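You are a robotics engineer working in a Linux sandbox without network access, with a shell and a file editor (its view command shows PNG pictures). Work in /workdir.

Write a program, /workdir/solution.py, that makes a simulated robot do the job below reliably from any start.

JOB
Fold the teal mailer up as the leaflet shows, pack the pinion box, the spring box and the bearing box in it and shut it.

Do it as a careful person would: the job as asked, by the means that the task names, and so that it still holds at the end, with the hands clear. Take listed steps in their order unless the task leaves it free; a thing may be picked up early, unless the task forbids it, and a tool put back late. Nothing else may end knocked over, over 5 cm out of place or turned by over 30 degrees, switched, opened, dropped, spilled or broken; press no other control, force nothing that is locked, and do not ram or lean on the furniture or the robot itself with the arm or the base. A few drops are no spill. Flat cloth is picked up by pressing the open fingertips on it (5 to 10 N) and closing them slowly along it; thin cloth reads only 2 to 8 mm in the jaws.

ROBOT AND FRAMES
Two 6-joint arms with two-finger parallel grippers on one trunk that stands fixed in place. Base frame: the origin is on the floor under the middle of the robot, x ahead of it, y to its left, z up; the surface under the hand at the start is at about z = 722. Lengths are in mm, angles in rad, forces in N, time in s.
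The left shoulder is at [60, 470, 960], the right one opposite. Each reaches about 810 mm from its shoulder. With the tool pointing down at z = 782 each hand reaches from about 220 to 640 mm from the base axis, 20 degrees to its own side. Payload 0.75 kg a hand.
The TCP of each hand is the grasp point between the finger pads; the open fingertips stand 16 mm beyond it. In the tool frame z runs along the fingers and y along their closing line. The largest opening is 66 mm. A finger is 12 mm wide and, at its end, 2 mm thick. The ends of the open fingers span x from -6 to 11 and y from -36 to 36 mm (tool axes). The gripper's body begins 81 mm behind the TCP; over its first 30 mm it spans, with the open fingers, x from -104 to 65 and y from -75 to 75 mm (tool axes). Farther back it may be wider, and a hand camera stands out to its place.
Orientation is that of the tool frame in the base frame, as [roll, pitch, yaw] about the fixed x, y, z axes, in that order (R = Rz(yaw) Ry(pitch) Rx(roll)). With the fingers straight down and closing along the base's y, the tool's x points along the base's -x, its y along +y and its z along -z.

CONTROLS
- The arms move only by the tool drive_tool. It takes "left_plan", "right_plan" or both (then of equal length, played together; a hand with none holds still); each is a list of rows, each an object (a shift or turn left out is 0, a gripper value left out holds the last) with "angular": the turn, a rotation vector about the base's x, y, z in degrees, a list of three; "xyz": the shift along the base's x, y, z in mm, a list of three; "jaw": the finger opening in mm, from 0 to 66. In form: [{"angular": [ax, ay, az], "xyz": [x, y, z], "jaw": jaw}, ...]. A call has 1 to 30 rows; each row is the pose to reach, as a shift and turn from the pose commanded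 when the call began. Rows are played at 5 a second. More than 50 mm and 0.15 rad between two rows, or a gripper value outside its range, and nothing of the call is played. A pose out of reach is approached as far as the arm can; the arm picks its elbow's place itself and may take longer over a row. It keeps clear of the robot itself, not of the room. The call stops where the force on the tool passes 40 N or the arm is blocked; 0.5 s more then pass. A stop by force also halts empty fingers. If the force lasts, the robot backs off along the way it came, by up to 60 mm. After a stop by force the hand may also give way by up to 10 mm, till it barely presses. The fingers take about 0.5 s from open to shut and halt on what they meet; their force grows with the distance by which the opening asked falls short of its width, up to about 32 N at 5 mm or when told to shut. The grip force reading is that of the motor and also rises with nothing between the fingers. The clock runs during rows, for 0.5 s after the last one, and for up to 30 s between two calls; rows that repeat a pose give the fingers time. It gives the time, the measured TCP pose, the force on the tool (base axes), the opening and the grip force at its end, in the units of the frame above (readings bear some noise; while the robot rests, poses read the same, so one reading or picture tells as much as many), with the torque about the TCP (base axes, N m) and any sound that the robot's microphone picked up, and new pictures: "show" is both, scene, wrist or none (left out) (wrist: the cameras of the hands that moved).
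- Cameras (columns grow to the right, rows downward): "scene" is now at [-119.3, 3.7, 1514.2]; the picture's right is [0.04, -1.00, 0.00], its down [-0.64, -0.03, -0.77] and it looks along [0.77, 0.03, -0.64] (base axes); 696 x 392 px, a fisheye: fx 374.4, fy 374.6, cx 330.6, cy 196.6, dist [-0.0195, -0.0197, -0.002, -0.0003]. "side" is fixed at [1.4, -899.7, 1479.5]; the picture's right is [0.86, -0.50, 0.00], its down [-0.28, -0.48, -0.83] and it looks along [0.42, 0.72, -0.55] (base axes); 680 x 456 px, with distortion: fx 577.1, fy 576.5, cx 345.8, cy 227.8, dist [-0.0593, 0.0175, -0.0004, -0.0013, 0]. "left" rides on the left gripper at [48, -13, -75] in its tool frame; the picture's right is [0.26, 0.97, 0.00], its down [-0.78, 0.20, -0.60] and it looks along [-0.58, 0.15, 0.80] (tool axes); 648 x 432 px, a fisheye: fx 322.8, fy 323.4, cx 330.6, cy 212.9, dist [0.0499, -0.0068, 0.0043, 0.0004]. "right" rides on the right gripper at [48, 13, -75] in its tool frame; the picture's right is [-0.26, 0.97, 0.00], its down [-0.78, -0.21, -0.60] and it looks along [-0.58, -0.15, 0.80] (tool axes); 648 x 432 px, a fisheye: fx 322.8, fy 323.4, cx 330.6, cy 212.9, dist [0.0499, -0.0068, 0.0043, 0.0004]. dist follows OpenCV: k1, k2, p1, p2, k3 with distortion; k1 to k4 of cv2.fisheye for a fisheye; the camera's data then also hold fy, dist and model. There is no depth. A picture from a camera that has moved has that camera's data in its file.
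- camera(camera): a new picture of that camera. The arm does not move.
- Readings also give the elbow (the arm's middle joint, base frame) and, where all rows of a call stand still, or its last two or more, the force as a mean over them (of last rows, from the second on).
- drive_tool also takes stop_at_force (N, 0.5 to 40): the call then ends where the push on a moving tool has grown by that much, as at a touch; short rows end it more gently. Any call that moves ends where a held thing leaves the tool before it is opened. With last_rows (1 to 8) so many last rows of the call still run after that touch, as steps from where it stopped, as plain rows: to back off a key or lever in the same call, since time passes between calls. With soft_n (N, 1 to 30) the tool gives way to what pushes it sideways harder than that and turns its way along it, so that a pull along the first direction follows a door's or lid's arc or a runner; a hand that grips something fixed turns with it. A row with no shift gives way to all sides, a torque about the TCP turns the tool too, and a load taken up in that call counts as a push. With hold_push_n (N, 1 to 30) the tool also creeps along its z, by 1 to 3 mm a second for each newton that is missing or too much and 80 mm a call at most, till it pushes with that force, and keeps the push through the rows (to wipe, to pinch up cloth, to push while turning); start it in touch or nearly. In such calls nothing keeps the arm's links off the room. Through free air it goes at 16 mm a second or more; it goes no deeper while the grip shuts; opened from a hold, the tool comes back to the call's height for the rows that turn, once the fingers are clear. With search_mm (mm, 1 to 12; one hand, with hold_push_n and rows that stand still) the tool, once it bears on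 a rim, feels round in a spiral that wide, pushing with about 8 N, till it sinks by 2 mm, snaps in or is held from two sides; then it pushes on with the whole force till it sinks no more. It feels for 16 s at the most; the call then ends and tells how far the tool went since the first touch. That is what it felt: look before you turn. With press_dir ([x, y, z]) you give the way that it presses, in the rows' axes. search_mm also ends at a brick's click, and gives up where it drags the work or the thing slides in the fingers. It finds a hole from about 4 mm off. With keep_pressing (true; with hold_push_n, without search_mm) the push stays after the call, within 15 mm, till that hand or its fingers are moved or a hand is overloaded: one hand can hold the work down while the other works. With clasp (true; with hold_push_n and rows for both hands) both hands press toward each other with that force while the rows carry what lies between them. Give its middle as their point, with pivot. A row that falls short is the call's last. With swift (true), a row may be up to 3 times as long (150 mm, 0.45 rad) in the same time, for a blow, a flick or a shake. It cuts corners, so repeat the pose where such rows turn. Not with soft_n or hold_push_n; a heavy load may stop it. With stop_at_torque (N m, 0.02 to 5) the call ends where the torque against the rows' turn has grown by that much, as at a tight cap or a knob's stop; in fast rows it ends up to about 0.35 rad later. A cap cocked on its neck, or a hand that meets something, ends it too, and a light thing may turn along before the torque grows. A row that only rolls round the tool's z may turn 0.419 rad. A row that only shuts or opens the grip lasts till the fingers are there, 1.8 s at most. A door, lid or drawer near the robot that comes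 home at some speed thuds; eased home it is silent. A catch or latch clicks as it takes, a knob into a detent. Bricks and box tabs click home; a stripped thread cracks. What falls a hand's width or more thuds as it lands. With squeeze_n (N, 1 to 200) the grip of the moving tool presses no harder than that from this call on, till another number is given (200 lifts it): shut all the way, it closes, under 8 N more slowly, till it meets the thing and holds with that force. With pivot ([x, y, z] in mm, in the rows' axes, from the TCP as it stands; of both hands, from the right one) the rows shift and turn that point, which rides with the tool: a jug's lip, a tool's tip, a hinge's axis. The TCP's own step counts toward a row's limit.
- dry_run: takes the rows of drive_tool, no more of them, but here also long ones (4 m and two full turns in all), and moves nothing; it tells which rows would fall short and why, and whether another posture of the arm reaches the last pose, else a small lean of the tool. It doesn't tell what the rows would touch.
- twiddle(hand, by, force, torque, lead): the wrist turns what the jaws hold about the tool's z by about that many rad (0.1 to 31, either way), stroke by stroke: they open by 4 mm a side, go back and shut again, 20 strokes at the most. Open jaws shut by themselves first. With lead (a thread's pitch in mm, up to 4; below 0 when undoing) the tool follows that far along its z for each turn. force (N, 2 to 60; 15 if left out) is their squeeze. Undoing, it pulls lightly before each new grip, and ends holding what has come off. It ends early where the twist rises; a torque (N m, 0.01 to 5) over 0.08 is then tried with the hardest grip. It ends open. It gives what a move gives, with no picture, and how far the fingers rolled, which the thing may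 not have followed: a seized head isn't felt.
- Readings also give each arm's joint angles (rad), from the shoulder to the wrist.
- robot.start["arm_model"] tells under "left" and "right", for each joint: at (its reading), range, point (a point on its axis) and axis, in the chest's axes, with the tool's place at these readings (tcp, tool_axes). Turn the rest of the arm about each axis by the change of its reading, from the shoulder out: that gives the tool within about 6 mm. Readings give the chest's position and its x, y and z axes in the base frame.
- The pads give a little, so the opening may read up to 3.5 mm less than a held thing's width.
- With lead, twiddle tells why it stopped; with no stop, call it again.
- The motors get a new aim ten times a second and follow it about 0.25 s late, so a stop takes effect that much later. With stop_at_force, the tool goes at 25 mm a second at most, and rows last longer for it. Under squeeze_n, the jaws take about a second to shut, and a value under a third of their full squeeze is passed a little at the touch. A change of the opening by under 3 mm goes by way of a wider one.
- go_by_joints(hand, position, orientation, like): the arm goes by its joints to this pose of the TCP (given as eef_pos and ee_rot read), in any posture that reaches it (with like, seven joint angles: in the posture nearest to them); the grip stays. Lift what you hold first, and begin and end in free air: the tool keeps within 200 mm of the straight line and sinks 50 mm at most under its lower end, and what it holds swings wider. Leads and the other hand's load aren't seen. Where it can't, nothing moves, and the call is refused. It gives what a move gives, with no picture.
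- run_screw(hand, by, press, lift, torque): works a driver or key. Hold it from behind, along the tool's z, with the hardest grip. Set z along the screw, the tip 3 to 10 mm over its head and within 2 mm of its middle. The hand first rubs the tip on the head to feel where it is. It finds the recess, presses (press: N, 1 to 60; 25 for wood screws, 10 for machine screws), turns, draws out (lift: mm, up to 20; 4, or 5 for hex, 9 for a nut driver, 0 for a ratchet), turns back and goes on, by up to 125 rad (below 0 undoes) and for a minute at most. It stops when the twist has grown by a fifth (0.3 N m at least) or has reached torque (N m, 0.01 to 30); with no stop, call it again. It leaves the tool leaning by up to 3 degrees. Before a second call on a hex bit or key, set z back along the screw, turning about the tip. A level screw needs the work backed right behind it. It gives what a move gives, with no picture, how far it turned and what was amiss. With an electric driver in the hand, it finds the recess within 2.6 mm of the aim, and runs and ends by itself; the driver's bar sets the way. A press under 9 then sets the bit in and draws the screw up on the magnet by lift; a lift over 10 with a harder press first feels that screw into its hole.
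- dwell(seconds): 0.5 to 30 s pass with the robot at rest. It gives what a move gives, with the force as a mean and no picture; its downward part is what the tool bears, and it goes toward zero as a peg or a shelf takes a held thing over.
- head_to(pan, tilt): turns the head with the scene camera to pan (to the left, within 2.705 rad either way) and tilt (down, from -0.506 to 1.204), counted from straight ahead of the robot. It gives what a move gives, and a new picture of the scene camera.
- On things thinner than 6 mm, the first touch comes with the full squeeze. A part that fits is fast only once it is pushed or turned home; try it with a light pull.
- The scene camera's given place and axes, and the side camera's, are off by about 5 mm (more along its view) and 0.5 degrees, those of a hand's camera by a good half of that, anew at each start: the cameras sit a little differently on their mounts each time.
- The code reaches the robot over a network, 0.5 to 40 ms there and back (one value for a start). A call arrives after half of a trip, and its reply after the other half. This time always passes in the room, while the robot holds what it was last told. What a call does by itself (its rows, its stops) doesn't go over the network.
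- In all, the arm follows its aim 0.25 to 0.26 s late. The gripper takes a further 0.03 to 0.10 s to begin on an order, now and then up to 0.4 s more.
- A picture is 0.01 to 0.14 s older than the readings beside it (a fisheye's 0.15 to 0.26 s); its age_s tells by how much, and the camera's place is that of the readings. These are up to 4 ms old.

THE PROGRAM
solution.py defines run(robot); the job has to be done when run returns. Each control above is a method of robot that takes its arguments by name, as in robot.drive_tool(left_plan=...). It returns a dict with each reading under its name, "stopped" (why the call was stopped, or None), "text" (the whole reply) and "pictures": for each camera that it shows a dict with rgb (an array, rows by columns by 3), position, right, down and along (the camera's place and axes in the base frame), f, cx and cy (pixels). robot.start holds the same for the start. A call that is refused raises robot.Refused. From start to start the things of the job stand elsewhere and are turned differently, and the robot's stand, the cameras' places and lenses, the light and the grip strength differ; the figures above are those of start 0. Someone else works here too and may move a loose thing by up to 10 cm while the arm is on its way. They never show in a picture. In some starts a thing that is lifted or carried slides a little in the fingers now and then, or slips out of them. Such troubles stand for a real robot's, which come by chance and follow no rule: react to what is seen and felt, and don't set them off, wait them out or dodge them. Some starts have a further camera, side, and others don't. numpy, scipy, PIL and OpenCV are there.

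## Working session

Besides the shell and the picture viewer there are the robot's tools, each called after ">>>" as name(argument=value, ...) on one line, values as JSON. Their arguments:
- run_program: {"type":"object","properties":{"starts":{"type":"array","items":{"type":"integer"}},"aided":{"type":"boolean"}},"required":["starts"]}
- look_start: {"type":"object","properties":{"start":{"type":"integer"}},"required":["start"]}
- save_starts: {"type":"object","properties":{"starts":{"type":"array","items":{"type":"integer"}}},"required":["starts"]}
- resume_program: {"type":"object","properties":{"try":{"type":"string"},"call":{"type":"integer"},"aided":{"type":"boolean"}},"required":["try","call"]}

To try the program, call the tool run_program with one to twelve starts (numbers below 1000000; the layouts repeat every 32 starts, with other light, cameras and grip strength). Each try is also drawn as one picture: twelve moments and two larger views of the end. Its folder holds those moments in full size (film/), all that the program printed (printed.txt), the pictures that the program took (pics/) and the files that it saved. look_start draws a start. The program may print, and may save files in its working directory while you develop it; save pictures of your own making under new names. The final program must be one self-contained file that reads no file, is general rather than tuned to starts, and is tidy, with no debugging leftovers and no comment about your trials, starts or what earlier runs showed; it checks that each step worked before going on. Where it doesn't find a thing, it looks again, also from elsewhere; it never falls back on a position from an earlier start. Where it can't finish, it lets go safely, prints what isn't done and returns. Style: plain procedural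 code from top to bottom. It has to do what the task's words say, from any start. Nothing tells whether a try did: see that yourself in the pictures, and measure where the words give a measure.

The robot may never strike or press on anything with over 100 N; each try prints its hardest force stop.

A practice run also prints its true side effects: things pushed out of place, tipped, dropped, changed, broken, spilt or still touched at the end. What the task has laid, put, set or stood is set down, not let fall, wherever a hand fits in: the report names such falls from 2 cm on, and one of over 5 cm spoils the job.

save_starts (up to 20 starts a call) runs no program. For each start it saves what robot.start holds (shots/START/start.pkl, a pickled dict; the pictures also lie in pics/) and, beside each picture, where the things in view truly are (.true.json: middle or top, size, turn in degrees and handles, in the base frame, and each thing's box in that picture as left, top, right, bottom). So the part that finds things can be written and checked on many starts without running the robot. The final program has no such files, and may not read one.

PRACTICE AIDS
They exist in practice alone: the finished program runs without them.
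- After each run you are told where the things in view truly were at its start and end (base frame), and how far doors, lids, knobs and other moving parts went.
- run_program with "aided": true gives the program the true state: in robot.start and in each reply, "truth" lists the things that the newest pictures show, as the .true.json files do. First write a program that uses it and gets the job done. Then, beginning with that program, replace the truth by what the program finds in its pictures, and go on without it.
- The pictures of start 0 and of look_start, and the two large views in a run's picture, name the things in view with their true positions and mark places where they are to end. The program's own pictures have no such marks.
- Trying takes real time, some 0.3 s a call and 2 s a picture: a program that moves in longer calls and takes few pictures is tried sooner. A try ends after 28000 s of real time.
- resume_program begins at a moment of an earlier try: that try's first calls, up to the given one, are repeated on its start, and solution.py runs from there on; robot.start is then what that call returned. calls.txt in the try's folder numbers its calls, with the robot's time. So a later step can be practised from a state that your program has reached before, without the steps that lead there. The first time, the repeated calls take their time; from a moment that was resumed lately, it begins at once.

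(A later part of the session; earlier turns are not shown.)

```bash
cd /workdir; cat runs/086_start27/log.txt | cut -c1-190
```

```text
== 0 finding the blank and the boxes
  calibrated 13 [2692  378] [334.5  99.4 722. ] 3.1 gauge [ 0.5 -0.6  0.1]
    left [-0.3 -0.3  0.3  0.5 -0.1 -2.6] [-1.6  0.3  3.7  0.1 -0.2  0. ]
    right [ 0.6 -0.3  0.  -1.  -0.6 -1.4] [-3.6  1.1  5.3 -0.4 -0.2 -0. ]
MARK m0 call 50 t=84
== 1 laying the blank out
  54 look sl (335,98,3) s0.98 err [ 0.5 -1.1  0.3]  | 
   59 clamped [ 77 100   3] F [-5  5 21] j57  box(-0,1,-0)
   60 rolled [77 94 20] F [ 1 -1 14] j43 LBE=21 box(-1,-1,-0)
  65 look sl (337,93,3) s0.98 err [ 0.5 -0.2  0.1] LBE=21/21 | 
  69 look sl (337,94,3) s0.92 err [ 0.4  0.9 -0.2]  | 
   76 ear held [ 85 101   7] F [ 2 -2 -2] j53  box(2,-1,-1)
   77 carried [ 83 103  10] F [ 5 -8 -7] j53  box(-0,1,0)
  82 look slr (329,96,20) s0.96 err [-0.4  1.3 -0.2]  | 
MARK m1 call 82 t=119
== 2 the back wall
  86 look sl (330,95,20) s0.98 err [ 0.   0.5 -0.2]  | 
   90 clamped [ 31 179   2] F [-4  6 23] j62  box(-0,-0,0)
   91 rolled [ 31 174  20] F [-4  7 20] j59 LT=4 LI=33 box(0,-2,0)
  96 look sl (333,90,20) s0.97 err [-0.3  0.4 -0. ] LI=13/11 | LT=0 LI=11
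  100 look sr (335,90,20) s0.94 err [ 1.   0.7 -0.1]  | 
  106 look sl (334,89,20) s0.93 err [0.4 0.1 0.1]  | 
   111 ear held [ 81 105   4] F [0 2 3] j53  box(-0,0,-0)
   112 lifted [ 67 106  28] F [0 3 4] j53 back=50 box(-2,1,1)
   114 ear flat [ 64 118   5] F [-4  7  8] j0 back=10 LBE=-1 box(-0,0,-0)
  119 look sl (334,90,20) s0.91 err [0.5 0.1 0.1] back=11/nan LBE=10/9 | LBE=9
  123 look sl (335,89,20) s0.96 err [ 1.1 -0.7  0.2]  | 
   127 clamped [78 98  2] F [-4 11 24] j58 back=-0 box(-1,1,-0)
   128 rolled [77 94 19] F [-1  6 19] j50 LBE=52 box(-1,1,-0)
  133 look sl (335,89,20) s0.96 err [ 1.3 -0.5 -0.1] LBE=23/22 | back=6 LBE=22
  137 look sl (335,90,20) s0.91 err [ 1.   0.5 -0.4]  | 
   143 ear held [ 81 104   5] F [1 0 3] j53 LBE=20 box(-0,-0,-1)
   144 lifted [ 68 103  28] F [ 2 -1  3] j53 back=55 box(-0,-0,-1)
   146 ear flat [ 62 118   6] F [-4  8  7] j0 back=19 LBE=-2 box(-0,-0,-1)
  151 look sl (336,89,19) s0.90 err [1.1 0.1 0.1] back=16/nan LBE=10/9 | LBE=9
   153 up [  1  43 110] F [2 0 5] j0 lid=8 box(1,-2,-2)
   155 crease 10 140 [25 23 39] F [ 5 -2  6] j0 back=137 lid=2 LBE=-4 RBE=-4 box(1,-2,-2)
   156 crease 16 140 [23 26 35] F [ 5 -2  8] j0 back=141 LBE=-16 RBE=-14 RW=-6 box(0,-1,-1)
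   157 crease 21 140 [22 28 33] F [ 6 -1  8] j0 lid=-2 LBE=-21 RBE=-19 RW=-10 box(0,-1,-1)
   158 crease 25 140 [21 29 31] F [ 9 -4 11] j0 back=146 LBE=-26 RBE=-25 RW=-13 box(-0,-1,-1)
   159 crease 28 141 [21 30 29] F [ 8 -3 13] j0 RBE=-28 box(-0,-1,-1)
   160 crease 30 144 [22 32 26] F [ 9 -2 18] j0 back=150 lid=-7 LBE=-39 RBE=-39 RW=-18 box(-0,-1,-1)
   161 crease 30 149 [20 32 23] F [10 -5 20] j0 back=154 lid=-14 LBE=-55 RBE=-55 box(-0,-1,-1)
   162 crease 32 151 [19 32 21] F [ 9 -3 23] j0 lid=-17 LBE=-58 RBE=-62 RW=-22 box(-1,-1,-1)
   163 crease 32 152 [19 32 21] F [ 9 -2 27] j0  box(-1,-1,-0)
  171 look slr (332,90,20) s0.92 err [-0.9  1.9 -0.1] back=92/92 LBE=-30/-30 RBE=-30/nan RW=-9/nan | back=92 lid=-3 LBE=-30 RBE=-32 RW=-9
MARK m2 call 171 t=248
== 3 moving the mailer up
  175 look sl (332,88,20) s0.88 err [-0.  -0.2 -0. ]  | 
   177 tuck held [ 50  36 192] F [-3  9  0] j2  box(-1,0,0)
  184 look slr (388,109,1) s0.93 err [-0.6  0.8  0.1]  | 
MARK m3 call 184 t=264
== 4 the front wall
  188 look sl (388,109,1) s0.97 err [-0.1  0.8  0.2]  | 
   193 clamped [-80  31   2] F [-6  6 22] j63  box(0,-1,-0)
   194 rolled [-76  31  22] F [ 0 -2 19] j58 front=38 back=84 box(0,-1,-0)
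  199 look sl (393,108,1) s0.93 err [ 0.1  1.  -0. ] front=14/14 | front=14
  203 look sr (392,109,1) s0.89 err [-0.2  2.  -0.3]  | 
  209 look sl (393,109,1) s0.92 err [ 0.1  1.1 -0. ]  | 
   213 up [-38  21  55] F [ 1 -8 -2] j49 front=79 box(1,-1,0)
   215 crease 10 140 [-9 21 39] F [-2 -2 15] j26 front=136 RFE=-14 box(1,-1,-1)
   216 crease 16 140 [-10  22  37] F [-3 -1 18] j25 LFE=-7 RFE=-22 box(1,-1,-1)
   217 crease 21 142 [-9 22 36] F [-5  2 22] j25 front=140 LFE=-10 RFE=-27 box(1,-1,-1)
   218 crease 25 146 [-7 21 33] F [-8  5 25] j25 front=144 LFE=-21 RFE=-40 box(1,-1,-1)
  222 look sl (393,108,1) s0.82 err [-0.1  0.8  0.5] front=111/83 LFE=-9/-7 RFE=-23/-17 | front=83 LFE=-7 RFE=-17
MARK m4 call 223 t=314
== 5 the left ears
  227 look sr (389,109,-0) s0.72 err [-4.   1.6 -0.3] front=110/83 RFE=-24/-17 | 
   238 ear over [27 56 22] F [-5  5  6] j0 LBE=136 box(4,-1,0)
  245 look sl (393,109,0) s0.68 err [-1.   0.9  0.1] front=110/83 back=81/83 LBE=80/82 RFE=-24/-17 | LBE=82
   248 ear over [-32  57  21] F [ 7 -2 -6] j0 front=73 LFE=148 box(1,-1,-0)
  253 look sl (394,110,0) s0.85 err [-1.   1.2  0.3] front=74/73 LFE=88/90 RFE=-24/-17 | LFE=90
MARK m5 call 253 t=403
== 6 the left wall
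   257 scooped [-12 167  63] F [ 7  1 -7] j66 LO=11 LT=5 LI=18 box(1,-1,-0)
   259 curled [-11  12  82] F [-7  5  5] j66 LFE=96 LBE=90 LO=90 LT=62 LI=44 box(1,-1,-0)
  266 look sl (393,109,0) s0.83 err [-1.   0.   0.4] LO=46/nan RFE=-24/-17 | LFE=90 LBE=82 LI=19
   268 front squared [-54  21  43] F [-9 10  6] j0 front=93 LO=46 LT=29 box(1,-0,-0)
   270 back squared [ 61  22 199] F [ 11 -11   0] j0 front=83 back=93 box(1,-0,-0)
  275 look sl (393,110,0) s0.85 err [-1.8  0.1  0.2] front=103/83 back=90/92 LBE=82/88 | LBE=88
   280 upright [-9 94 78] F [-6  7  2] j66 LO=89 LT=38 LI=22 box(2,-0,-0)
   281 die [-8 69 59] F [-5  7  5] j34 LT=67 LI=37 box(2,-0,-0)
   282 down [-8 70 20] F [-3  6  6] j31 LT=90 LI=64 box(2,-0,-0)
   NOTE 283 stopped in row 3 (left hand): the held thing left the tool; the commanded pose is now the measured one
   NOTE 284 stopped in row 1 (left hand): the held thing left the tool; the commanded pose is now the measured one
   286 pinched [-14  80  16] F [ 8 -8 -1] j8 LT=69 LI=111 box(2,-1,-0)
   NOTE 287 heard: click
   287 dragged [-13  80  10] F [-7  6 16] j9 LT=80 LI=100 box(2,-1,-0)
   294 seated [-13  80  65] F [ 0 -2 18] j0 LT=84 LI=95 box(2,-1,-0)
  300 look sl (393,109,0) s0.87 err [-1.8  0.9  0.4] front=103/83 LO=88/nan | LT=88 LI=92
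MARK m6 call 302 t=497
== 7 turning the mailer round
  306 look sl (393,109,1) s0.74 err [-1.4  0.8  0.4] front=103/83 | 
   309 wall held [-12  79  34] F [ 1 -1  3] j8  box(1,-2,-0)
   311 turned [-13  82  39] F [  9 -10   1] j8  box(-1,4,0)
  317 look slr (385,112,177) s0.68 err [-0.1  1.5 -0. ] RFE=-25/-17 | 
MARK m7 call 317 t=527
== 8 the right ears
  321 look sr (387,112,177) s0.75 err [ 1.   1.6 -0.3] front=100/83 | 
  330 look sl (385,111,177) s0.87 err [-0.1  0.9 -0. ] front=99/84 RFE=-27/-17 | LT=92 LI=88
   339 clamped [ -22 -180    2] F [ 7 -5 22] j61  box(-0,1,0)
   340 rolled [ -23 -176   20] F [ 6 -6 17] j56 RI=34 box(-0,1,0)
  345 look sl (385,111,177) s0.89 err [-0.6  0.5  0. ] front=99/85 RFE=-27/-17 RI=11/11 | RI=11
   352 ear over [ 28 -53  21] F [-9  2 -6] j0 RBE=149 box(0,1,-0)
  357 look sl (383,111,177) s0.77 err [-1.5  1.3  0.1] front=97/85 back=91/91 RFE=-27/-17 RBE=87/89 | RBE=89
   364 ear over [-33 -52  22] F [ 8 -3  4] j0 RFE=158 box(-1,1,-0)
  371 look sl (384,111,177) s0.89 err [-0.9  1.9  0. ] front=85/85 RFE=92/94 | RFE=94
MARK m8 call 371 t=646
== 9 the right wall
   373 scooped [ -14 -164   58] F [ 2  0 -7] j64 RO=9 RT=5 RI=18 box(-1,2,-0)
   375 curled [-18 -11  80] F [-2  0  5] j64 RO=90 RT=73 RI=33 box(-1,1,-0)
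  381 look sl (383,111,177) s0.87 err [-1.4  0.9  0.3] RO=47/nan | RT=35 RI=15
   384 upright [-13 -96  82] F [ 7 -5  3] j66 RO=84 RT=45 box(-1,1,-0)
   385 die [-14 -69  62] F [ 8 -6  5] j33 RO=89 RT=72 RI=27 box(-1,1,-0)
   386 down [-17 -69  21] F [ 7 -5  4] j34 LT=95 LI=85 RFE=90 RT=96 RI=56 box(-1,1,-0)
   388 pinched [-17 -79  21] F [-9  7 -1] j8 RT=70 RI=111 box(-1,2,-0)
   NOTE 389 heard: click
   389 dragged [-17 -79  20] F [ 9 -6 23] j9 RT=80 RI=100 box(-1,2,-0)
   394 seated [-10 -77  65] F [ 5 -3 16] j0 RT=93 RI=86 box(-0,2,-0)
  400 look sl (384,110,177) s0.87 err [0.2 0.2 0.2] RO=89/nan | 
MARK m9 call 402 t=703
== 10 turning it toward the tray
  406 look sl (381,108,177) s0.76 err [-1.9  2.9 -0.1]  | 
   411 wall held [-13 -79  36] F [-3  1  5] j8  box(-2,2,0)
   412 turned [-13 -79  38] F [15 13  2] j8  box(-3,3,0)
  418 look slr (359,83,90) s0.74 err [-1.1  0.3 -0.3]  | 
MARK m10 call 418 t=726
== 11 packing the pinion box
  423 spotted pinion box 0.53 [ 316.8 -186.8  -76.6] ([317.0, -187.0, 734.0], -76.0, 0)
   427 picked [-269   40    9] F [-3  5  4] j43  box(-0,-1,0)
   435 set [ 6 -1  9] F [-15  11   4] j43  box(-0,-1,0)
  439 spotted pinion box 0.83 [358.   87.1 -90. ] ([359.0, 88.0, 733.0], -90.0, 0)
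  444 look sl (359,82,90) s0.78 err [-1.3  0.  -0.3]  | 
MARK m11 call 444 t=764
== 12 packing the spring box
  449 spotted spring box 0.35 [ 397.4 -177.   -76.2] ([395.0, -168.0, 734.0], -76.0, 0)
   452 picked [-259  -39    8] F [-2  5  6] j38  box(-0,-1,0)
   455 set [ 8  0 25] F [-2  1  3] j38  box(-0,-1,0)
  459 spotted spring box 0.86 [357.8 100.4 -91.2] ([358.0, 101.0, 749.0], -91.0, 0)
  464 look sl (359,82,90) s0.79 err [-1.1  0.1 -0.3]  | 
MARK m12 call 464 t=796
== 13 packing the bearing box
  469 spotted bearing box 0.51 [ 475.  -145.2  -76.2] ([475.0, -148.0, 734.0], -76.0, 0)
   475 picked [-225 -118    9] F [-3  5  3] j35  box(-0,-1,0)
   482 set [ 4  5 40] F [-14  10   2] j35  box(-0,-1,0)
  486 spotted bearing box 0.93 [351.6  83.7 -88.8] ([353.0, 83.0, 765.0], -89.0, 0)
  491 look sl (359,83,90) s0.79 err [-1.1  0.2 -0.3]  | 
MARK m13 call 491 t=835
== 14 turning it back
  495 look sl (360,83,90) s0.69 err [-0.1  0.9 -0.5]  | 
   499 wall held [-13  76  36] F [-2 -1  5] j8  box(-1,-4,0)
   500 turned [-10  80  36] F [-5  6  3] j8  box(2,-2,0)
  506 look slr (388,99,-0) s0.84 err [-1.6  0.8 -0.3]  | 
MARK m14 call 506 t=859
== 15 the right wing
  511 look sl (389,99,-0) s0.82 err [-0.3  0.1 -0.2]  | 
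  519 look sr (390,99,-0) s0.88 err [ 0.7  0.3 -0.3]  | 
   523 wing 150 [ 52 -43 118] F [ -9 -10   3] j30 RW=145 box(-2,-1,-1)
   524 wing pinched [ 53 -40 118] F [-10 -11   4] j15 RW=161 box(-1,-1,-1)
  530 look sr (389,98,-1) s0.89 err [-0.8  1.1  0.3] back=85/86 RW=94/93 | back=86 RW=93
MARK m15 call 533 t=924
== 16 the left wing
  538 look sr (390,100,-1) s0.83 err [0.6 1.4 0.1]  | 
  545 look sl (389,100,-1) s0.84 err [-0.7  1.6 -0.1]  | 
   551 wing 150 [ 48  43 116] F [-8  5  3] j30 LW=144 box(-0,-1,1)
   552 wing pinched [ 50  41 115] F [-6  4  4] j18 LW=159 box(-0,-1,1)
  558 look sl (388,101,0) s0.93 err [-0.5  0.5  0.1] back=86/87 LW=93/93 | LW=93
MARK m16 call 558 t=974
== 17 shutting the lid
  562 look sl (388,101,-0) s0.88 err [-0.7  0.6 -0.2]  | 
   566 tuck held [ 58  17 174] F [ 11 -10   0] j2 lid=1 box(1,-1,0)
   567 tuck bent [ 75  15 161] F [-4  8  5] j2 lid=-11 tuck=97 box(1,-1,0)
  571 look sl (390,102,0) s0.95 err [0.3 1.2 0.3] tuck=49/48 | lid=1 tuck=48
   575 corner miss [ 1 -1 -3] [-14  16 125] F [-8  7  2] j63 back=91 lid=37 tuck=79 box(-0,-1,-0)
   576 corner miss [ 2  1 -3] [-11  14 111] F [ 1 -1  7] j57 lid=40 tuck=94 box(-0,-1,-0)
   577 corner miss [ 2  1 -4] [-13  14 109] F [ 6 -7  0] j49 lid=43 tuck=101 box(-0,-1,-0)
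   NOTE 578 stopped in row 2 (left hand): the held thing left the tool; the commanded pose is now the measured one
   579 corner miss [-5  1  1] [ -7  14 100] F [ 7 -7  1] j45 tuck=125 box(-2,-1,1)
   580 corner miss [-5  1  1] [-10  14  93] F [ 6 -7 -2] j36 lid=51 tuck=135 box(-2,-1,1)
   NOTE 581 stopped in row 2 (left hand): the held thing left the tool; the commanded pose is now the measured one
   582 corner miss [-3 -1 -4] [-18  16  90] F [ 8 -9 -2] j35 lid=56 tuck=131 box(-3,-0,2)
   NOTE 583 stopped in row 2 (left hand): the held thing left the tool; the commanded pose is now the measured one
   584 corner miss [ 0 -1 -2] [-25  16  81] F [ 5 -6  0] j37 lid=65 tuck=125 box(-4,-0,2)
   585 released [-39  17  70] F [-3  6  3] j60 lid=75 tuck=99 box(-5,-0,2)
   586 lid (80, 70, 5, 66, 3) [-50  18  67] F [-4  6  4] j66 lid=84 tuck=94 box(-5,-0,2)
   587 lid (90, 74, 0, 66, 4) [-54  18  62] F [-5  9  9] j66 lid=91 tuck=88 box(-5,-0,2)
   588 lid (92, 80, 0, 66, 10) [-54  18  61] F [ 7 -4  9] j66  box(-5,-0,2)
  594 look sl (383,105,3) s0.76 err [-1.   4.6  0.8] lid=88/89 tuck=82/90 | 
MARK m17 call 598 t=1067
```

```bash
cd /workdir; grep -n -B14 -A14 "Trying" runs/086_start0/log.txt | cut -c1-220; echo; sed -n '/== 17/,$p' runs/086_start3/log.txt | cut -c1-200
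```

```text
62-  211 look sl (398,86,1) s0.89 err [ 0.3  0.4 -0.5] back=81/82 LBE=85/88 | LBE=88
63-   214 ear over [-28  55  21] F [ 6 -1 -6] j0 front=81 LFE=146 box(-0,-0,1)
64-  219 look sl (398,87,1) s0.91 err [ 0.1  1.  -0.5] front=82/81 LFE=86/88 | LFE=88
65-MARK m5 call 219 t=355
66-== 6 the left wall
67-   222 scooped [-11 166  63] F [ 8  0 -7] j66 LO=11 LT=5 LI=18 box(-0,-1,0)
68-   224 curled [-13  12  82] F [-6  4  6] j66 LO=90 LT=74 LI=33 box(-0,-1,0)
69-  231 look sl (398,86,1) s0.87 err [-1.1 -0.8 -0.3] LO=45/nan | LI=15
70-   233 front squared [-54  20  44] F [-9 11  5] j0 front=93 LO=46 LT=36 box(1,1,0)
71-   235 back squared [ 63  21 203] F [ 11 -11   2] j0 back=93 box(1,1,0)
72-  240 look sl (398,86,1) s0.88 err [-0.5 -1.  -0.3] front=93/92 back=91/92 LFE=83/88 LBE=83/88 | 
73-   243 upright [-12  97  80] F [-4  6  3] j66 LO=85 LT=46 box(1,1,0)
74-   244 die [-12  72  64] F [-9 11 12] j33 LT=71 LI=25 box(1,1,0)
75-   NOTE 245 stopped in row 5 (left hand): the force on the tool passed its limit at 41 N (the readings are from after the stop); the commanded pose is now the measured one
76:Trying again: stopped in row 5 (left hand): the force on the tool passed its limit at 41 N (the readings are from after the stop); the commanded pose is now the measured one
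77-  253 look sl (399,85,1) s0.89 err [-0.4  0.  -0.6] LFE=83/88 LBE=83/88 LO=48/nan | LO=90 LT=37 LI=15
78-   255 front squared [-54  22  42] F [-6 10  4] j0 LO=49 box(0,-0,1)
79-   257 back squared [ 61  21 199] F [ 11 -12   1] j0 lid=-1 box(0,-0,1)
80-  262 look sl (399,84,1) s0.89 err [-0.7 -0.6 -0.6] front=93/92 back=90/92 LFE=83/88 | lid=-4
81-   265 upright [-12  99  80] F [-5  7  1] j66 LO=84 LT=46 box(1,1,1)
82-   266 die [-12  73  65] F [-9 12 15] j33 LT=72 LI=24 box(1,1,1)
83-   NOTE 267 stopped in row 4 (left hand): the force on the tool passed its limit at 42 N (the readings are from after the stop); the commanded pose is now the measured one
84:Trying again: stopped in row 4 (left hand): the force on the tool passed its limit at 42 N (the readings are from after the stop); the commanded pose is now the measured one
85-  275 look sl (400,83,1) s0.91 err [-0.4 -0.1  0.2] LFE=83/88 LBE=83/88 LO=49/nan | LO=90 LT=38 LI=15
86-   277 front squared [-54  21  43] F [-7  8  4] j0 LO=50 box(0,0,-0)
87-   279 back squared [ 60  23 197] F [ 12 -12   1] j0 lid=-0 box(0,0,-0)
88-  284 look sl (400,82,1) s0.91 err [-0.6 -0.7  0.2] front=93/92 back=90/92 LFE=83/88 LBE=83/88 | lid=-4
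89-   286 upright [-12  97  76] F [-5  7  2] j66 LO=88 LT=46 box(1,1,-0)
90-   287 die [-12  73  56] F [-4  7  4] j33 LT=85 LI=26 box(1,1,-0)
91-   NOTE 288 stopped in row 8 (left hand): the held thing left the tool; the commanded pose is now the measured one
92-   289 down [-12  70  17] F [-5  6  4] j31 LT=98 LI=57 box(1,1,-0)
93-   291 pinched [-11  80  19] F [ 3 -6 -2] j8 LT=69 LI=111 box(1,1,-0)
94-   292 dragged [-11  80  18] F [-12  10  28] j8 LT=76 LI=104 box(1,1,-0)
95-   294 pinched [-12  80  17] F [ 5 -8  0] j8 LT=79 LI=101 box(1,1,-0)
96-   NOTE 295 heard: click
97-   295 dragged [-10  80  11] F [-6  7 16] j9 front=89 box(2,1,-0)
98-   300 seated [-13  76  66] F [ 2 -2 15] j0 LT=94 LI=85 box(2,-0,-0)

== 17 shutting the lid
  517 look sl (386,103,1) s0.85 err [-0.3  0.1  0.2]  | 
   521 tuck held [ 59  15 173] F [ 0  0 -1] j2 lid=-0 box(0,-0,-0)
   522 tuck bent [ 75  12 161] F [-5  5  6] j2 lid=-11 tuck=97 box(1,-0,-0)
  526 look sl (389,103,1) s0.95 err [0.9 0.1 0.6] tuck=48/48 | lid=2 tuck=48
   532 corner miss [ 1 -1  0] [-13  16 122] F [-8  9  2] j62 back=91 lid=41 tuck=78 box(-1,-0,-1)
   533 corner miss [3 3 0] [-12  13 108] F [-7  5  4] j58 tuck=96 box(-1,-0,-1)
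   534 corner miss [2 3 0] [-12  13 104] F [ 7 -8  1] j49 lid=46 tuck=108 box(-1,-0,-1)
   535 corner miss [0 2 0] [-12  13 101] F [ 7 -9  0] j41 tuck=122 box(-2,-0,-1)
   536 corner miss [ 0  3 -1] [-16  12  95] F [ 5 -8  1] j38 lid=52 tuck=125 box(-2,-0,-1)
   NOTE 537 stopped in row 2 (left hand): the held thing left the tool; the commanded pose is now the measured one
   538 corner miss [-2  2  0] [-18  13  86] F [-5  5  7] j37 lid=61 box(-2,-0,-1)
   NOTE 539 stopped in row 2 (left hand): the held thing left the tool; the commanded pose is now the measured one
   NOTE 540 stopped in row 2 (left hand): the held thing left the tool; the commanded pose is now the measured one
   NOTE 541 stopped in row 1 (left hand): the held thing left the tool; the commanded pose is now the measured one
   542 corner miss [-4  2 -1] [-21  13  81] F [ 3 -5  2] j35 lid=66 tuck=132 box(-4,0,0)
   543 released [-41  16  73] F [-3  7  4] j60 lid=74 tuck=102 box(-4,0,0)
   544 lid (80, 70, 5, 66, 3) [-49  17  69] F [-5  7  3] j66 lid=82 tuck=96 box(-4,0,0)
   545 lid (90, 74, 0, 66, 4) [-52  17  63] F [-6  9 10] j66 lid=91 tuck=88 box(-5,0,0)
   546 lid (92, 80, 0, 66, 10) [-52  17  62] F [ 9 -6 10] j66  box(-5,0,0)
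  552 look sl (382,103,2) s0.71 err [-0.4 -0.   0. ] lid=88/90 tuck=84/90 | 
MARK m17 call 556 t=1012
```

```bash
cd /workdir; for d in runs/086_*; do echo "== $d"; grep -h -E "back squared|front squared| die | down |Trying" $d/log.txt | awk '{printf "%s | ", $0} END{print ""}' | sed -E 's/ +/ /g; s/box\([^)]*\)//g; s/\[[^]]*\] F \[[^]]*\] j0//g' | cut -c1-420; grep -h -A1 "back squared" $d/log.txt | grep look | grep -o -E "(front|back)=[0-9/]+" | tr '\n' ' '; echo; done
```

```text
== runs/086_start0
 233 front squared  front=93 LO=46 LT=36  | 235 back squared  back=93  | 244 die [-12 72 64] F [-9 11 12] j33 LT=71 LI=25  | Trying again: stopped in row 5 (left hand): the force on the tool passed its limit at 41 N (the readings are from after the stop); the commanded pose is now the measured one | 255 front squared  LO=49  | 257 back squared  lid=-1  | 266 die [-12 73 65] F [-9 12 15] j33 LT=72 LI=24  | Trying agai
front=93/92 back=91/92 front=93/92 back=90/92 front=93/92 back=90/92 
== runs/086_start16
 278 front squared  front=93 LO=46 LT=33  | 280 back squared  back=93  | 290 die [-11 72 59] F [-6 7 5] j33 LT=79 LI=27  | 291 down [-11 70 20] F [-5 5 6] j31 LT=99 LI=54  | 382 die [-13 -70 58] F [ 9 -6 3] j33 RT=80 RI=25  | 383 down [-13 -69 19] F [ 0 -1 4] j30 RO=90 RT=98 RI=56  | 
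front=92/91 back=91/93 
== runs/086_start18
 247 front squared  front=93 LO=46 LT=27  | 249 back squared  back=93 lid=-2  | 258 die [-9 71 56] F [-5 8 5] j34 LT=72 LI=36  | 259 down [-7 70 16] F [-2 4 4] j32 LT=95 LI=60  | 350 die [-14 -70 57] F [10 -7 4] j34 RT=79 RI=28  | 351 down [-15 -69 16] F [ 8 -7 4] j30 RO=90 RT=98 RI=58  | 
front=86/91 back=90/93 
== runs/086_start20
 245 front squared  front=93 LO=45  | 247 back squared  back=93  | 255 die [-9 71 58] F [-6 5 3] j33 LT=69 LI=38  | 256 down [-9 69 18] F [-1 2 5] j31 LT=99 LI=55  | 346 die [-14 -71 59] F [ 8 -6 3] j33 RT=80 RI=24  | 347 down [-14 -68 20] F [ 2 -2 6] j31 RFE=90 RO=89 RT=98 RI=55  | 
front=86/90 back=91/93 
== runs/086_start25
 247 front squared  front=93 LO=45 LT=30  | 249 back squared  back=93  | 258 die [-12 71 58] F [-5 6 4] j33 LT=77 LI=30  | 259 down [-10 69 19] F [-3 3 5] j35 LT=98 LI=54  | 356 die [-14 -71 59] F [ 8 -6 4] j33 RT=81 RI=22  | 357 down [-15 -69 20] F [ 5 -3 6] j31 RO=90 RT=99 RI=55  | 
front=92/92 back=91/92 
== runs/086_start26
 274 front squared  front=93 LO=46 LT=33  | 276 back squared  back=93  | 285 die [-12 72 59] F [-4 7 5] j33 LT=76 LI=28  | 286 down [-12 68 21] F [-4 5 5] j32 LO=90 LT=99 LI=53  | 384 die [-13 -73 60] F [ 8 -6 4] j33 RT=81 RI=23  | 385 down [-14 -69 22] F [ 4 -3 5] j31 RFE=90 RO=89 RT=98 RI=55  | 
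front=87/93 back=90/92 
== runs/086_start27
 268 front squared  front=93 LO=46 LT=29  | 270 back squared  front=83 back=93  | 281 die [-8 69 59] F [-5 7 5] j34 LT=67 LI=37  | 282 down [-8 70 20] F [-3 6 6] j31 LT=90 LI=64  | 385 die [-14 -69 62] F [ 8 -6 5] j33 RO=89 RT=72 RI=27  | 386 down [-17 -69 21] F [ 7 -5 4] j34 LT=95 LI=85 RFE=90 RT=96 RI=56  | 
front=103/83 back=90/92 
== runs/086_start28
 273 front squared  front=93 LO=45 LT=28  | 275 back squared  back=93  | 285 die [-11 71 60] F [-4 6 3] j33 LT=69 LI=36  | 287 down [-11 69 18] F [1 0 4] j31 LT=98 LI=57  | 371 die [-12 -70 58] F [ 7 -5 4] j34 RT=82 RI=24  | 372 down [-14 -68 20] F [ 5 -4 5] j31 RT=98 RI=56  | 
front=86/90 back=90/92 
== runs/086_start3
 241 front squared  front=93 LO=46 LT=35  | 243 back squared  back=93  | 252 die [-9 75 59] F [-5 6 4] j33 LT=83 LI=25  | 253 down [-8 70 22] F [-1 2 6] j31 LO=90 LT=98 LI=55  | 344 die [-12 -69 60] F [ 9 -7 3] j33 RT=75 RI=27  | 345 down [-14 -70 20] F [ 6 -5 6] j28 RO=90 RT=99 RI=58  | 
front=91/92 back=91/93 
== runs/086_start30
 268 front squared  front=93 LO=46  | 270 back squared  back=93  | 278 die [-11 71 58] F [-4 4 5] j33 LT=67 LI=39  | 279 down [-10 70 18] F [-4 5 7] j31 LT=99 LI=55  | 374 die [-14 -72 57] F [ 7 -5 3] j33 RT=84 RI=22  | 375 down [-14 -70 19] F [ 6 -5 3] j31 RO=90 RT=98 RI=56  | 
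front=86/90 back=89/91 
== runs/086_start7
 267 front squared  front=93 LO=46 LT=26  | 269 back squared  front=89 back=93 lid=-1  | 278 die [-9 71 59] F [-5 7 4] j34 LT=62 LI=43  | 279 down [-8 69 20] F [-5 7 5] j34 LT=98 LI=52  | 365 die [-13 -72 58] F [ 8 -6 4] j33 RT=83 RI=23  | 366 down [-13 -69 20] F [ 8 -6 5] j31 RO=90 RT=98 RI=56  | 
front=85/89 back=90/93 
== runs/086_start9
 268 front squared  front=92 LO=46  | 270 back squared  back=93  | 278 die [-10 71 59] F [-4 6 5] j34 LT=67 LI=36  | 279 down [-9 71 19] F [-3 5 4] j30 LT=99 LI=55  | 371 die [-11 -71 59] F [ 7 -6 3] j33 RT=82 RI=21  | 372 down [-13 -69 20] F [ 5 -5 6] j31 RT=98 RI=55  | 
front=87/90 back=90/92 
```

```bash
cd /workdir; for d in runs/086_*; do echo "== $d"; grep -h "corner miss" $d/log.txt | sed -E 's/.*miss (\[[^]]*\]).* j[0-9]+ /\1 /; s/box.*//; s/back=[0-9]+ //; s/ +/ /g' | tr '\n' '|'; echo;  grep -h -E "crease" $d/log.txt | sed -E 's/.*crease ([0-9]+) ([0-9]+) .*F (\[[^]]*\]).* j([0-9]+).*/\1:\2\3/; s/ +/ /g' | awk '/^10:/{if(p)printf "%s  ||  ", p} {p=$0} END{print p}'; grep -h spotted $d/log.txt | sed -E 's/ +/ /g' | awk 'NR%2==1' | sed -E 's/.*spotted//' | tr '\n' '|'; echo; done
```

```text
== runs/086_start0
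[1 0 0] lid=45 tuck=72 |[8 6 1] tuck=85 |[2 5 3] tuck=111 |[-1 5 1] lid=48 tuck=126 |[-2 4 0] lid=53 tuck=129 |[-3 3 -2] lid=59 |[-5 4 -4] lid=64 |
32:150[11 -6 26]  ||  28:160[-7 5 28]
 pinion box 0.48 [ 366.6 -195. -83.2] ([366.0, -192.0, 734.0], -84.0, 0)| spring box 0.47 [ 446.2 -185. -83.6] ([446.0, -184.0, 734.0], -84.0, 0)| bearing box 0.55 [ 524. -177.6 -83.2] ([523.0, -176.0, 734.0], -84.0, 0)|
== runs/086_start16
[-2 0 0] lid=39 tuck=82 |[ 3 5 -3] tuck=93 |[ 4 5 -2] lid=46 tuck=100 |[ 1 5 -2] tuck=115 |[ 0 5 -3] lid=51 |[-3 5 -4] lid=57 tuck=122 |[-5 5 -7] lid=61 |
32:154[ 9 -1 29]  ||  30:160[-3 1 18]
 pinion box 0.70 [546.4 -97.2 98.6] ([548.0, -104.0, 734.0], 98.0, 0)| spring box 0.62 [ 467. -109.4 98.2] ([469.0, -115.0, 734.0], 98.0, 0)| bearing box 0.52 [ 389.4 -120.6 98.2] ([391.0, -126.0, 734.0], 98.0, 0)|
== runs/086_start18
[1 0 1] lid=41 tuck=79 |[ 3 4 -3] tuck=92 |[ 1 4 -2] tuck=107 |[-2 3 -2] tuck=122 |[-1 3 -3] lid=49 tuck=125 |[-2 3 -4] lid=56 |[1 1 3] lid=70 tuck=114 |
32:153[10 -5 27]  ||  30:160[-5 1 23]
 pinion box 0.41 [ 395.8 -163.8 -90. ] ([403.0, -162.0, 734.0], -89.0, 0)| spring box 0.42 [ 476.2 -161.4 -90. ] ([483.0, -161.0, 734.0], -90.0, 0)| bearing box 0.59 [ 557.4 -157. -91.2] ([564.0, -159.0, 734.0], -90.0, 0)|
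== runs/086_start20
[ 0 -2 1] lid=40 tuck=80 |[ 2 3 -1] tuck=96 |[ 3 3 -1] lid=45 tuck=105 |[-1 3 -3] tuck=122 |[ 0 3 -3] lid=51 |[-3 2 1] lid=60 tuck=127 |[-4 1 -4] lid=65 |
32:155[11 -3 24]  ||  28:161[-4 0 18]
 pinion box 0.57 [427. -83.4 -73.8] ([431.0, -91.0, 734.0], -75.0, 0)| spring box 0.57 [503.6 -61.4 -73.8] ([509.0, -70.0, 734.0], -75.0, 0)| bearing box 0.83 [580.4 -38.6 -75. ] ([584.0, -50.0, 734.0], -75.0, 0)| bearing box 0.97 [355.8 87.8 -88.8] ([364.0, 81.0, 765.0], -90.0, 0)|
== runs/086_start25
[ 1 -1 -1] lid=42 tuck=74 |[4 1 0] tuck=93 |[ 2 1 -1] lid=46 tuck=105 |[ 1 1 -1] tuck=120 |[-1 2 -1] lid=52 tuck=123 |[-3 1 -2] lid=57 |[-6 0 -5] lid=62 |
32:152[10 0 29]  ||  30:162[-2 0 19]
 pinion box 0.58 [ 269.2 -113.6 -87.2] ([271.0, -113.0, 734.0], -87.0, 0)| spring box 0.53 [ 348.8 -108.8 -87.2] ([350.0, -109.0, 734.0], -87.0, 0)| bearing box 0.58 [ 426.6 -104.8 -87.2] ([428.0, -106.0, 734.0], -87.0, 0)|
== runs/086_start26
[1 0 1] lid=41 tuck=77 |[ 3 2 -2] tuck=94 |[ 2 2 -1] lid=45 tuck=106 |[-2 2 -2] tuck=123 LW=93 |[-3 1 -3] |[-1 1 2] lid=63 tuck=128 |[-3 0 -3] lid=66 |
30:153[ 8 -1 27]  ||  30:161[-6 3 24]
 pinion box 0.50 [ 334. -175. -90.] ([335.0, -178.0, 734.0], -90.0, 0)| spring box 0.57 [ 414. -174.2 -90. ] ([415.0, -177.0, 734.0], -90.0, 0)| bearing box 0.59 [ 491.6 -172.6 -90. ] ([493.0, -177.0, 734.0], -90.0, 0)|
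== runs/086_start27
[ 1 -1 -3] lid=37 tuck=79 |[ 2 1 -3] lid=40 tuck=94 |[ 2 1 -4] lid=43 tuck=101 |[-5 1 1] tuck=125 |[-5 1 1] lid=51 tuck=135 |[-3 -1 -4] lid=56 tuck=131 |[ 0 -1 -2] lid=65 tuck=125 |
32:152[ 9 -2 27]  ||  25:146[-8 5 25]
 pinion box 0.53 [ 316.8 -186.8 -76.6] ([317.0, -187.0, 734.0], -76.0, 0)| spring box 0.35 [ 397.4 -177. -76.2] ([395.0, -168.0, 734.0], -76.0, 0)| bearing box 0.51 [ 475. -145.2 -76.2] ([475.0, -148.0, 734.0], -76.0, 0)|
== runs/086_start28
[1 0 0] lid=41 tuck=78 |[ 4 4 -3] tuck=92 |[2 4 1] lid=46 tuck=109 |[-1 4 0] tuck=118 |[-2 4 -1] lid=51 tuck=125 |[-4 4 -1] lid=59 tuck=128 |[-5 4 -3] lid=64 |
30:153[ 9 -3 27]  ||  30:159[-2 -1 21]
 pinion box 0.49 [ 403.4 -156.6 -95.2] ([402.0, -160.0, 734.0], -96.0, 0)| spring box 0.45 [ 483.8 -163.6 -95.2] ([482.0, -168.0, 734.0], -96.0, 0)| bearing box 0.58 [ 561.6 -171.4 -95.2] ([559.0, -176.0, 734.0], -96.0, 0)|
== runs/086_start3
[ 1 -1 0] lid=41 tuck=78 |[3 3 0] tuck=96 |[2 3 0] lid=46 tuck=108 |[0 2 0] tuck=122 |[ 0 3 -1] lid=52 tuck=125 |[-2 2 0] lid=61 |[-4 2 -1] lid=66 tuck=132 |
32:150[11 -5 28]  ||  30:159[-3 -1 20]
 pinion box 0.49 [ 365. -170.4 -90. ] ([360.0, -170.0, 734.0], -90.0, 0)| spring box 0.46 [ 445. -168. -90.] ([440.0, -170.0, 734.0], -90.0, 0)| bearing box 0.52 [ 522.4 -166.6 -90. ] ([517.0, -169.0, 734.0], -90.0, 0)|
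== runs/086_start30
[ 0 -1 0] lid=42 tuck=76 |[5 1 0] tuck=90 |[2 2 3] lid=48 tuck=109 |[1 3 1] tuck=118 |[-2 3 -1] tuck=122 |[-4 2 -2] lid=56 tuck=126 |[-6 1 -3] lid=62 |
30:155[11 -1 25]  ||  28:160[-1 0 17]
 pinion box 0.59 [321.6 -79.6 -87.2] ([317.0, -83.0, 734.0], -88.0, 0)| spring box 0.59 [401.2 -74.4 -87.2] ([396.0, -80.0, 734.0], -88.0, 0)| bearing box 0.57 [479.4 -69.4 -87.2] ([474.0, -76.0, 734.0], -87.0, 0)|
== runs/086_start7
[-1 -2 -1] lid=39 tuck=78 |[ 2 1 -2] tuck=94 |[2 2 0] lid=46 tuck=106 |[ 0 1 -1] tuck=118 |[-2 2 -1] lid=52 tuck=123 |[-4 1 0] lid=60 |[-4 0 -1] lid=66 |
32:154[10 -5 25]  ||  28:160[-5 1 21]
 pinion box 0.57 [ 323. -164.6 -91.2] ([329.0, -163.0, 734.0], -90.0, 0)| spring box 0.57 [ 403.2 -165.6 -91.2] ([409.0, -164.0, 734.0], -90.0, 0)| bearing box 0.60 [ 480.4 -166.2 -91.2] ([487.0, -165.0, 734.0], -90.0, 0)|
== runs/086_start9
[ 2 0 -1] lid=40 tuck=76 |[ 2 2 -1] tuck=98 |[1 2 1] lid=44 tuck=112 |[-2 2 2] tuck=127 |[-2 2 2] lid=52 |[-2 1 -2] lid=57 |[-4 0 -3] lid=64 |
30:153[ 8 1 28]  ||  30:160[-2 -1 22]
 pinion box 0.52 [ 378.2 -190. -72.6] ([385.0, -187.0, 734.0], -72.0, 0)| spring box 0.47 [ 455.4 -165.4 -73.4] ([461.0, -163.0, 734.0], -72.0, 0)| bearing box 0.60 [ 530.2 -141.4 -72.6] ([535.0, -139.0, 734.0], -72.0, 0)|
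```

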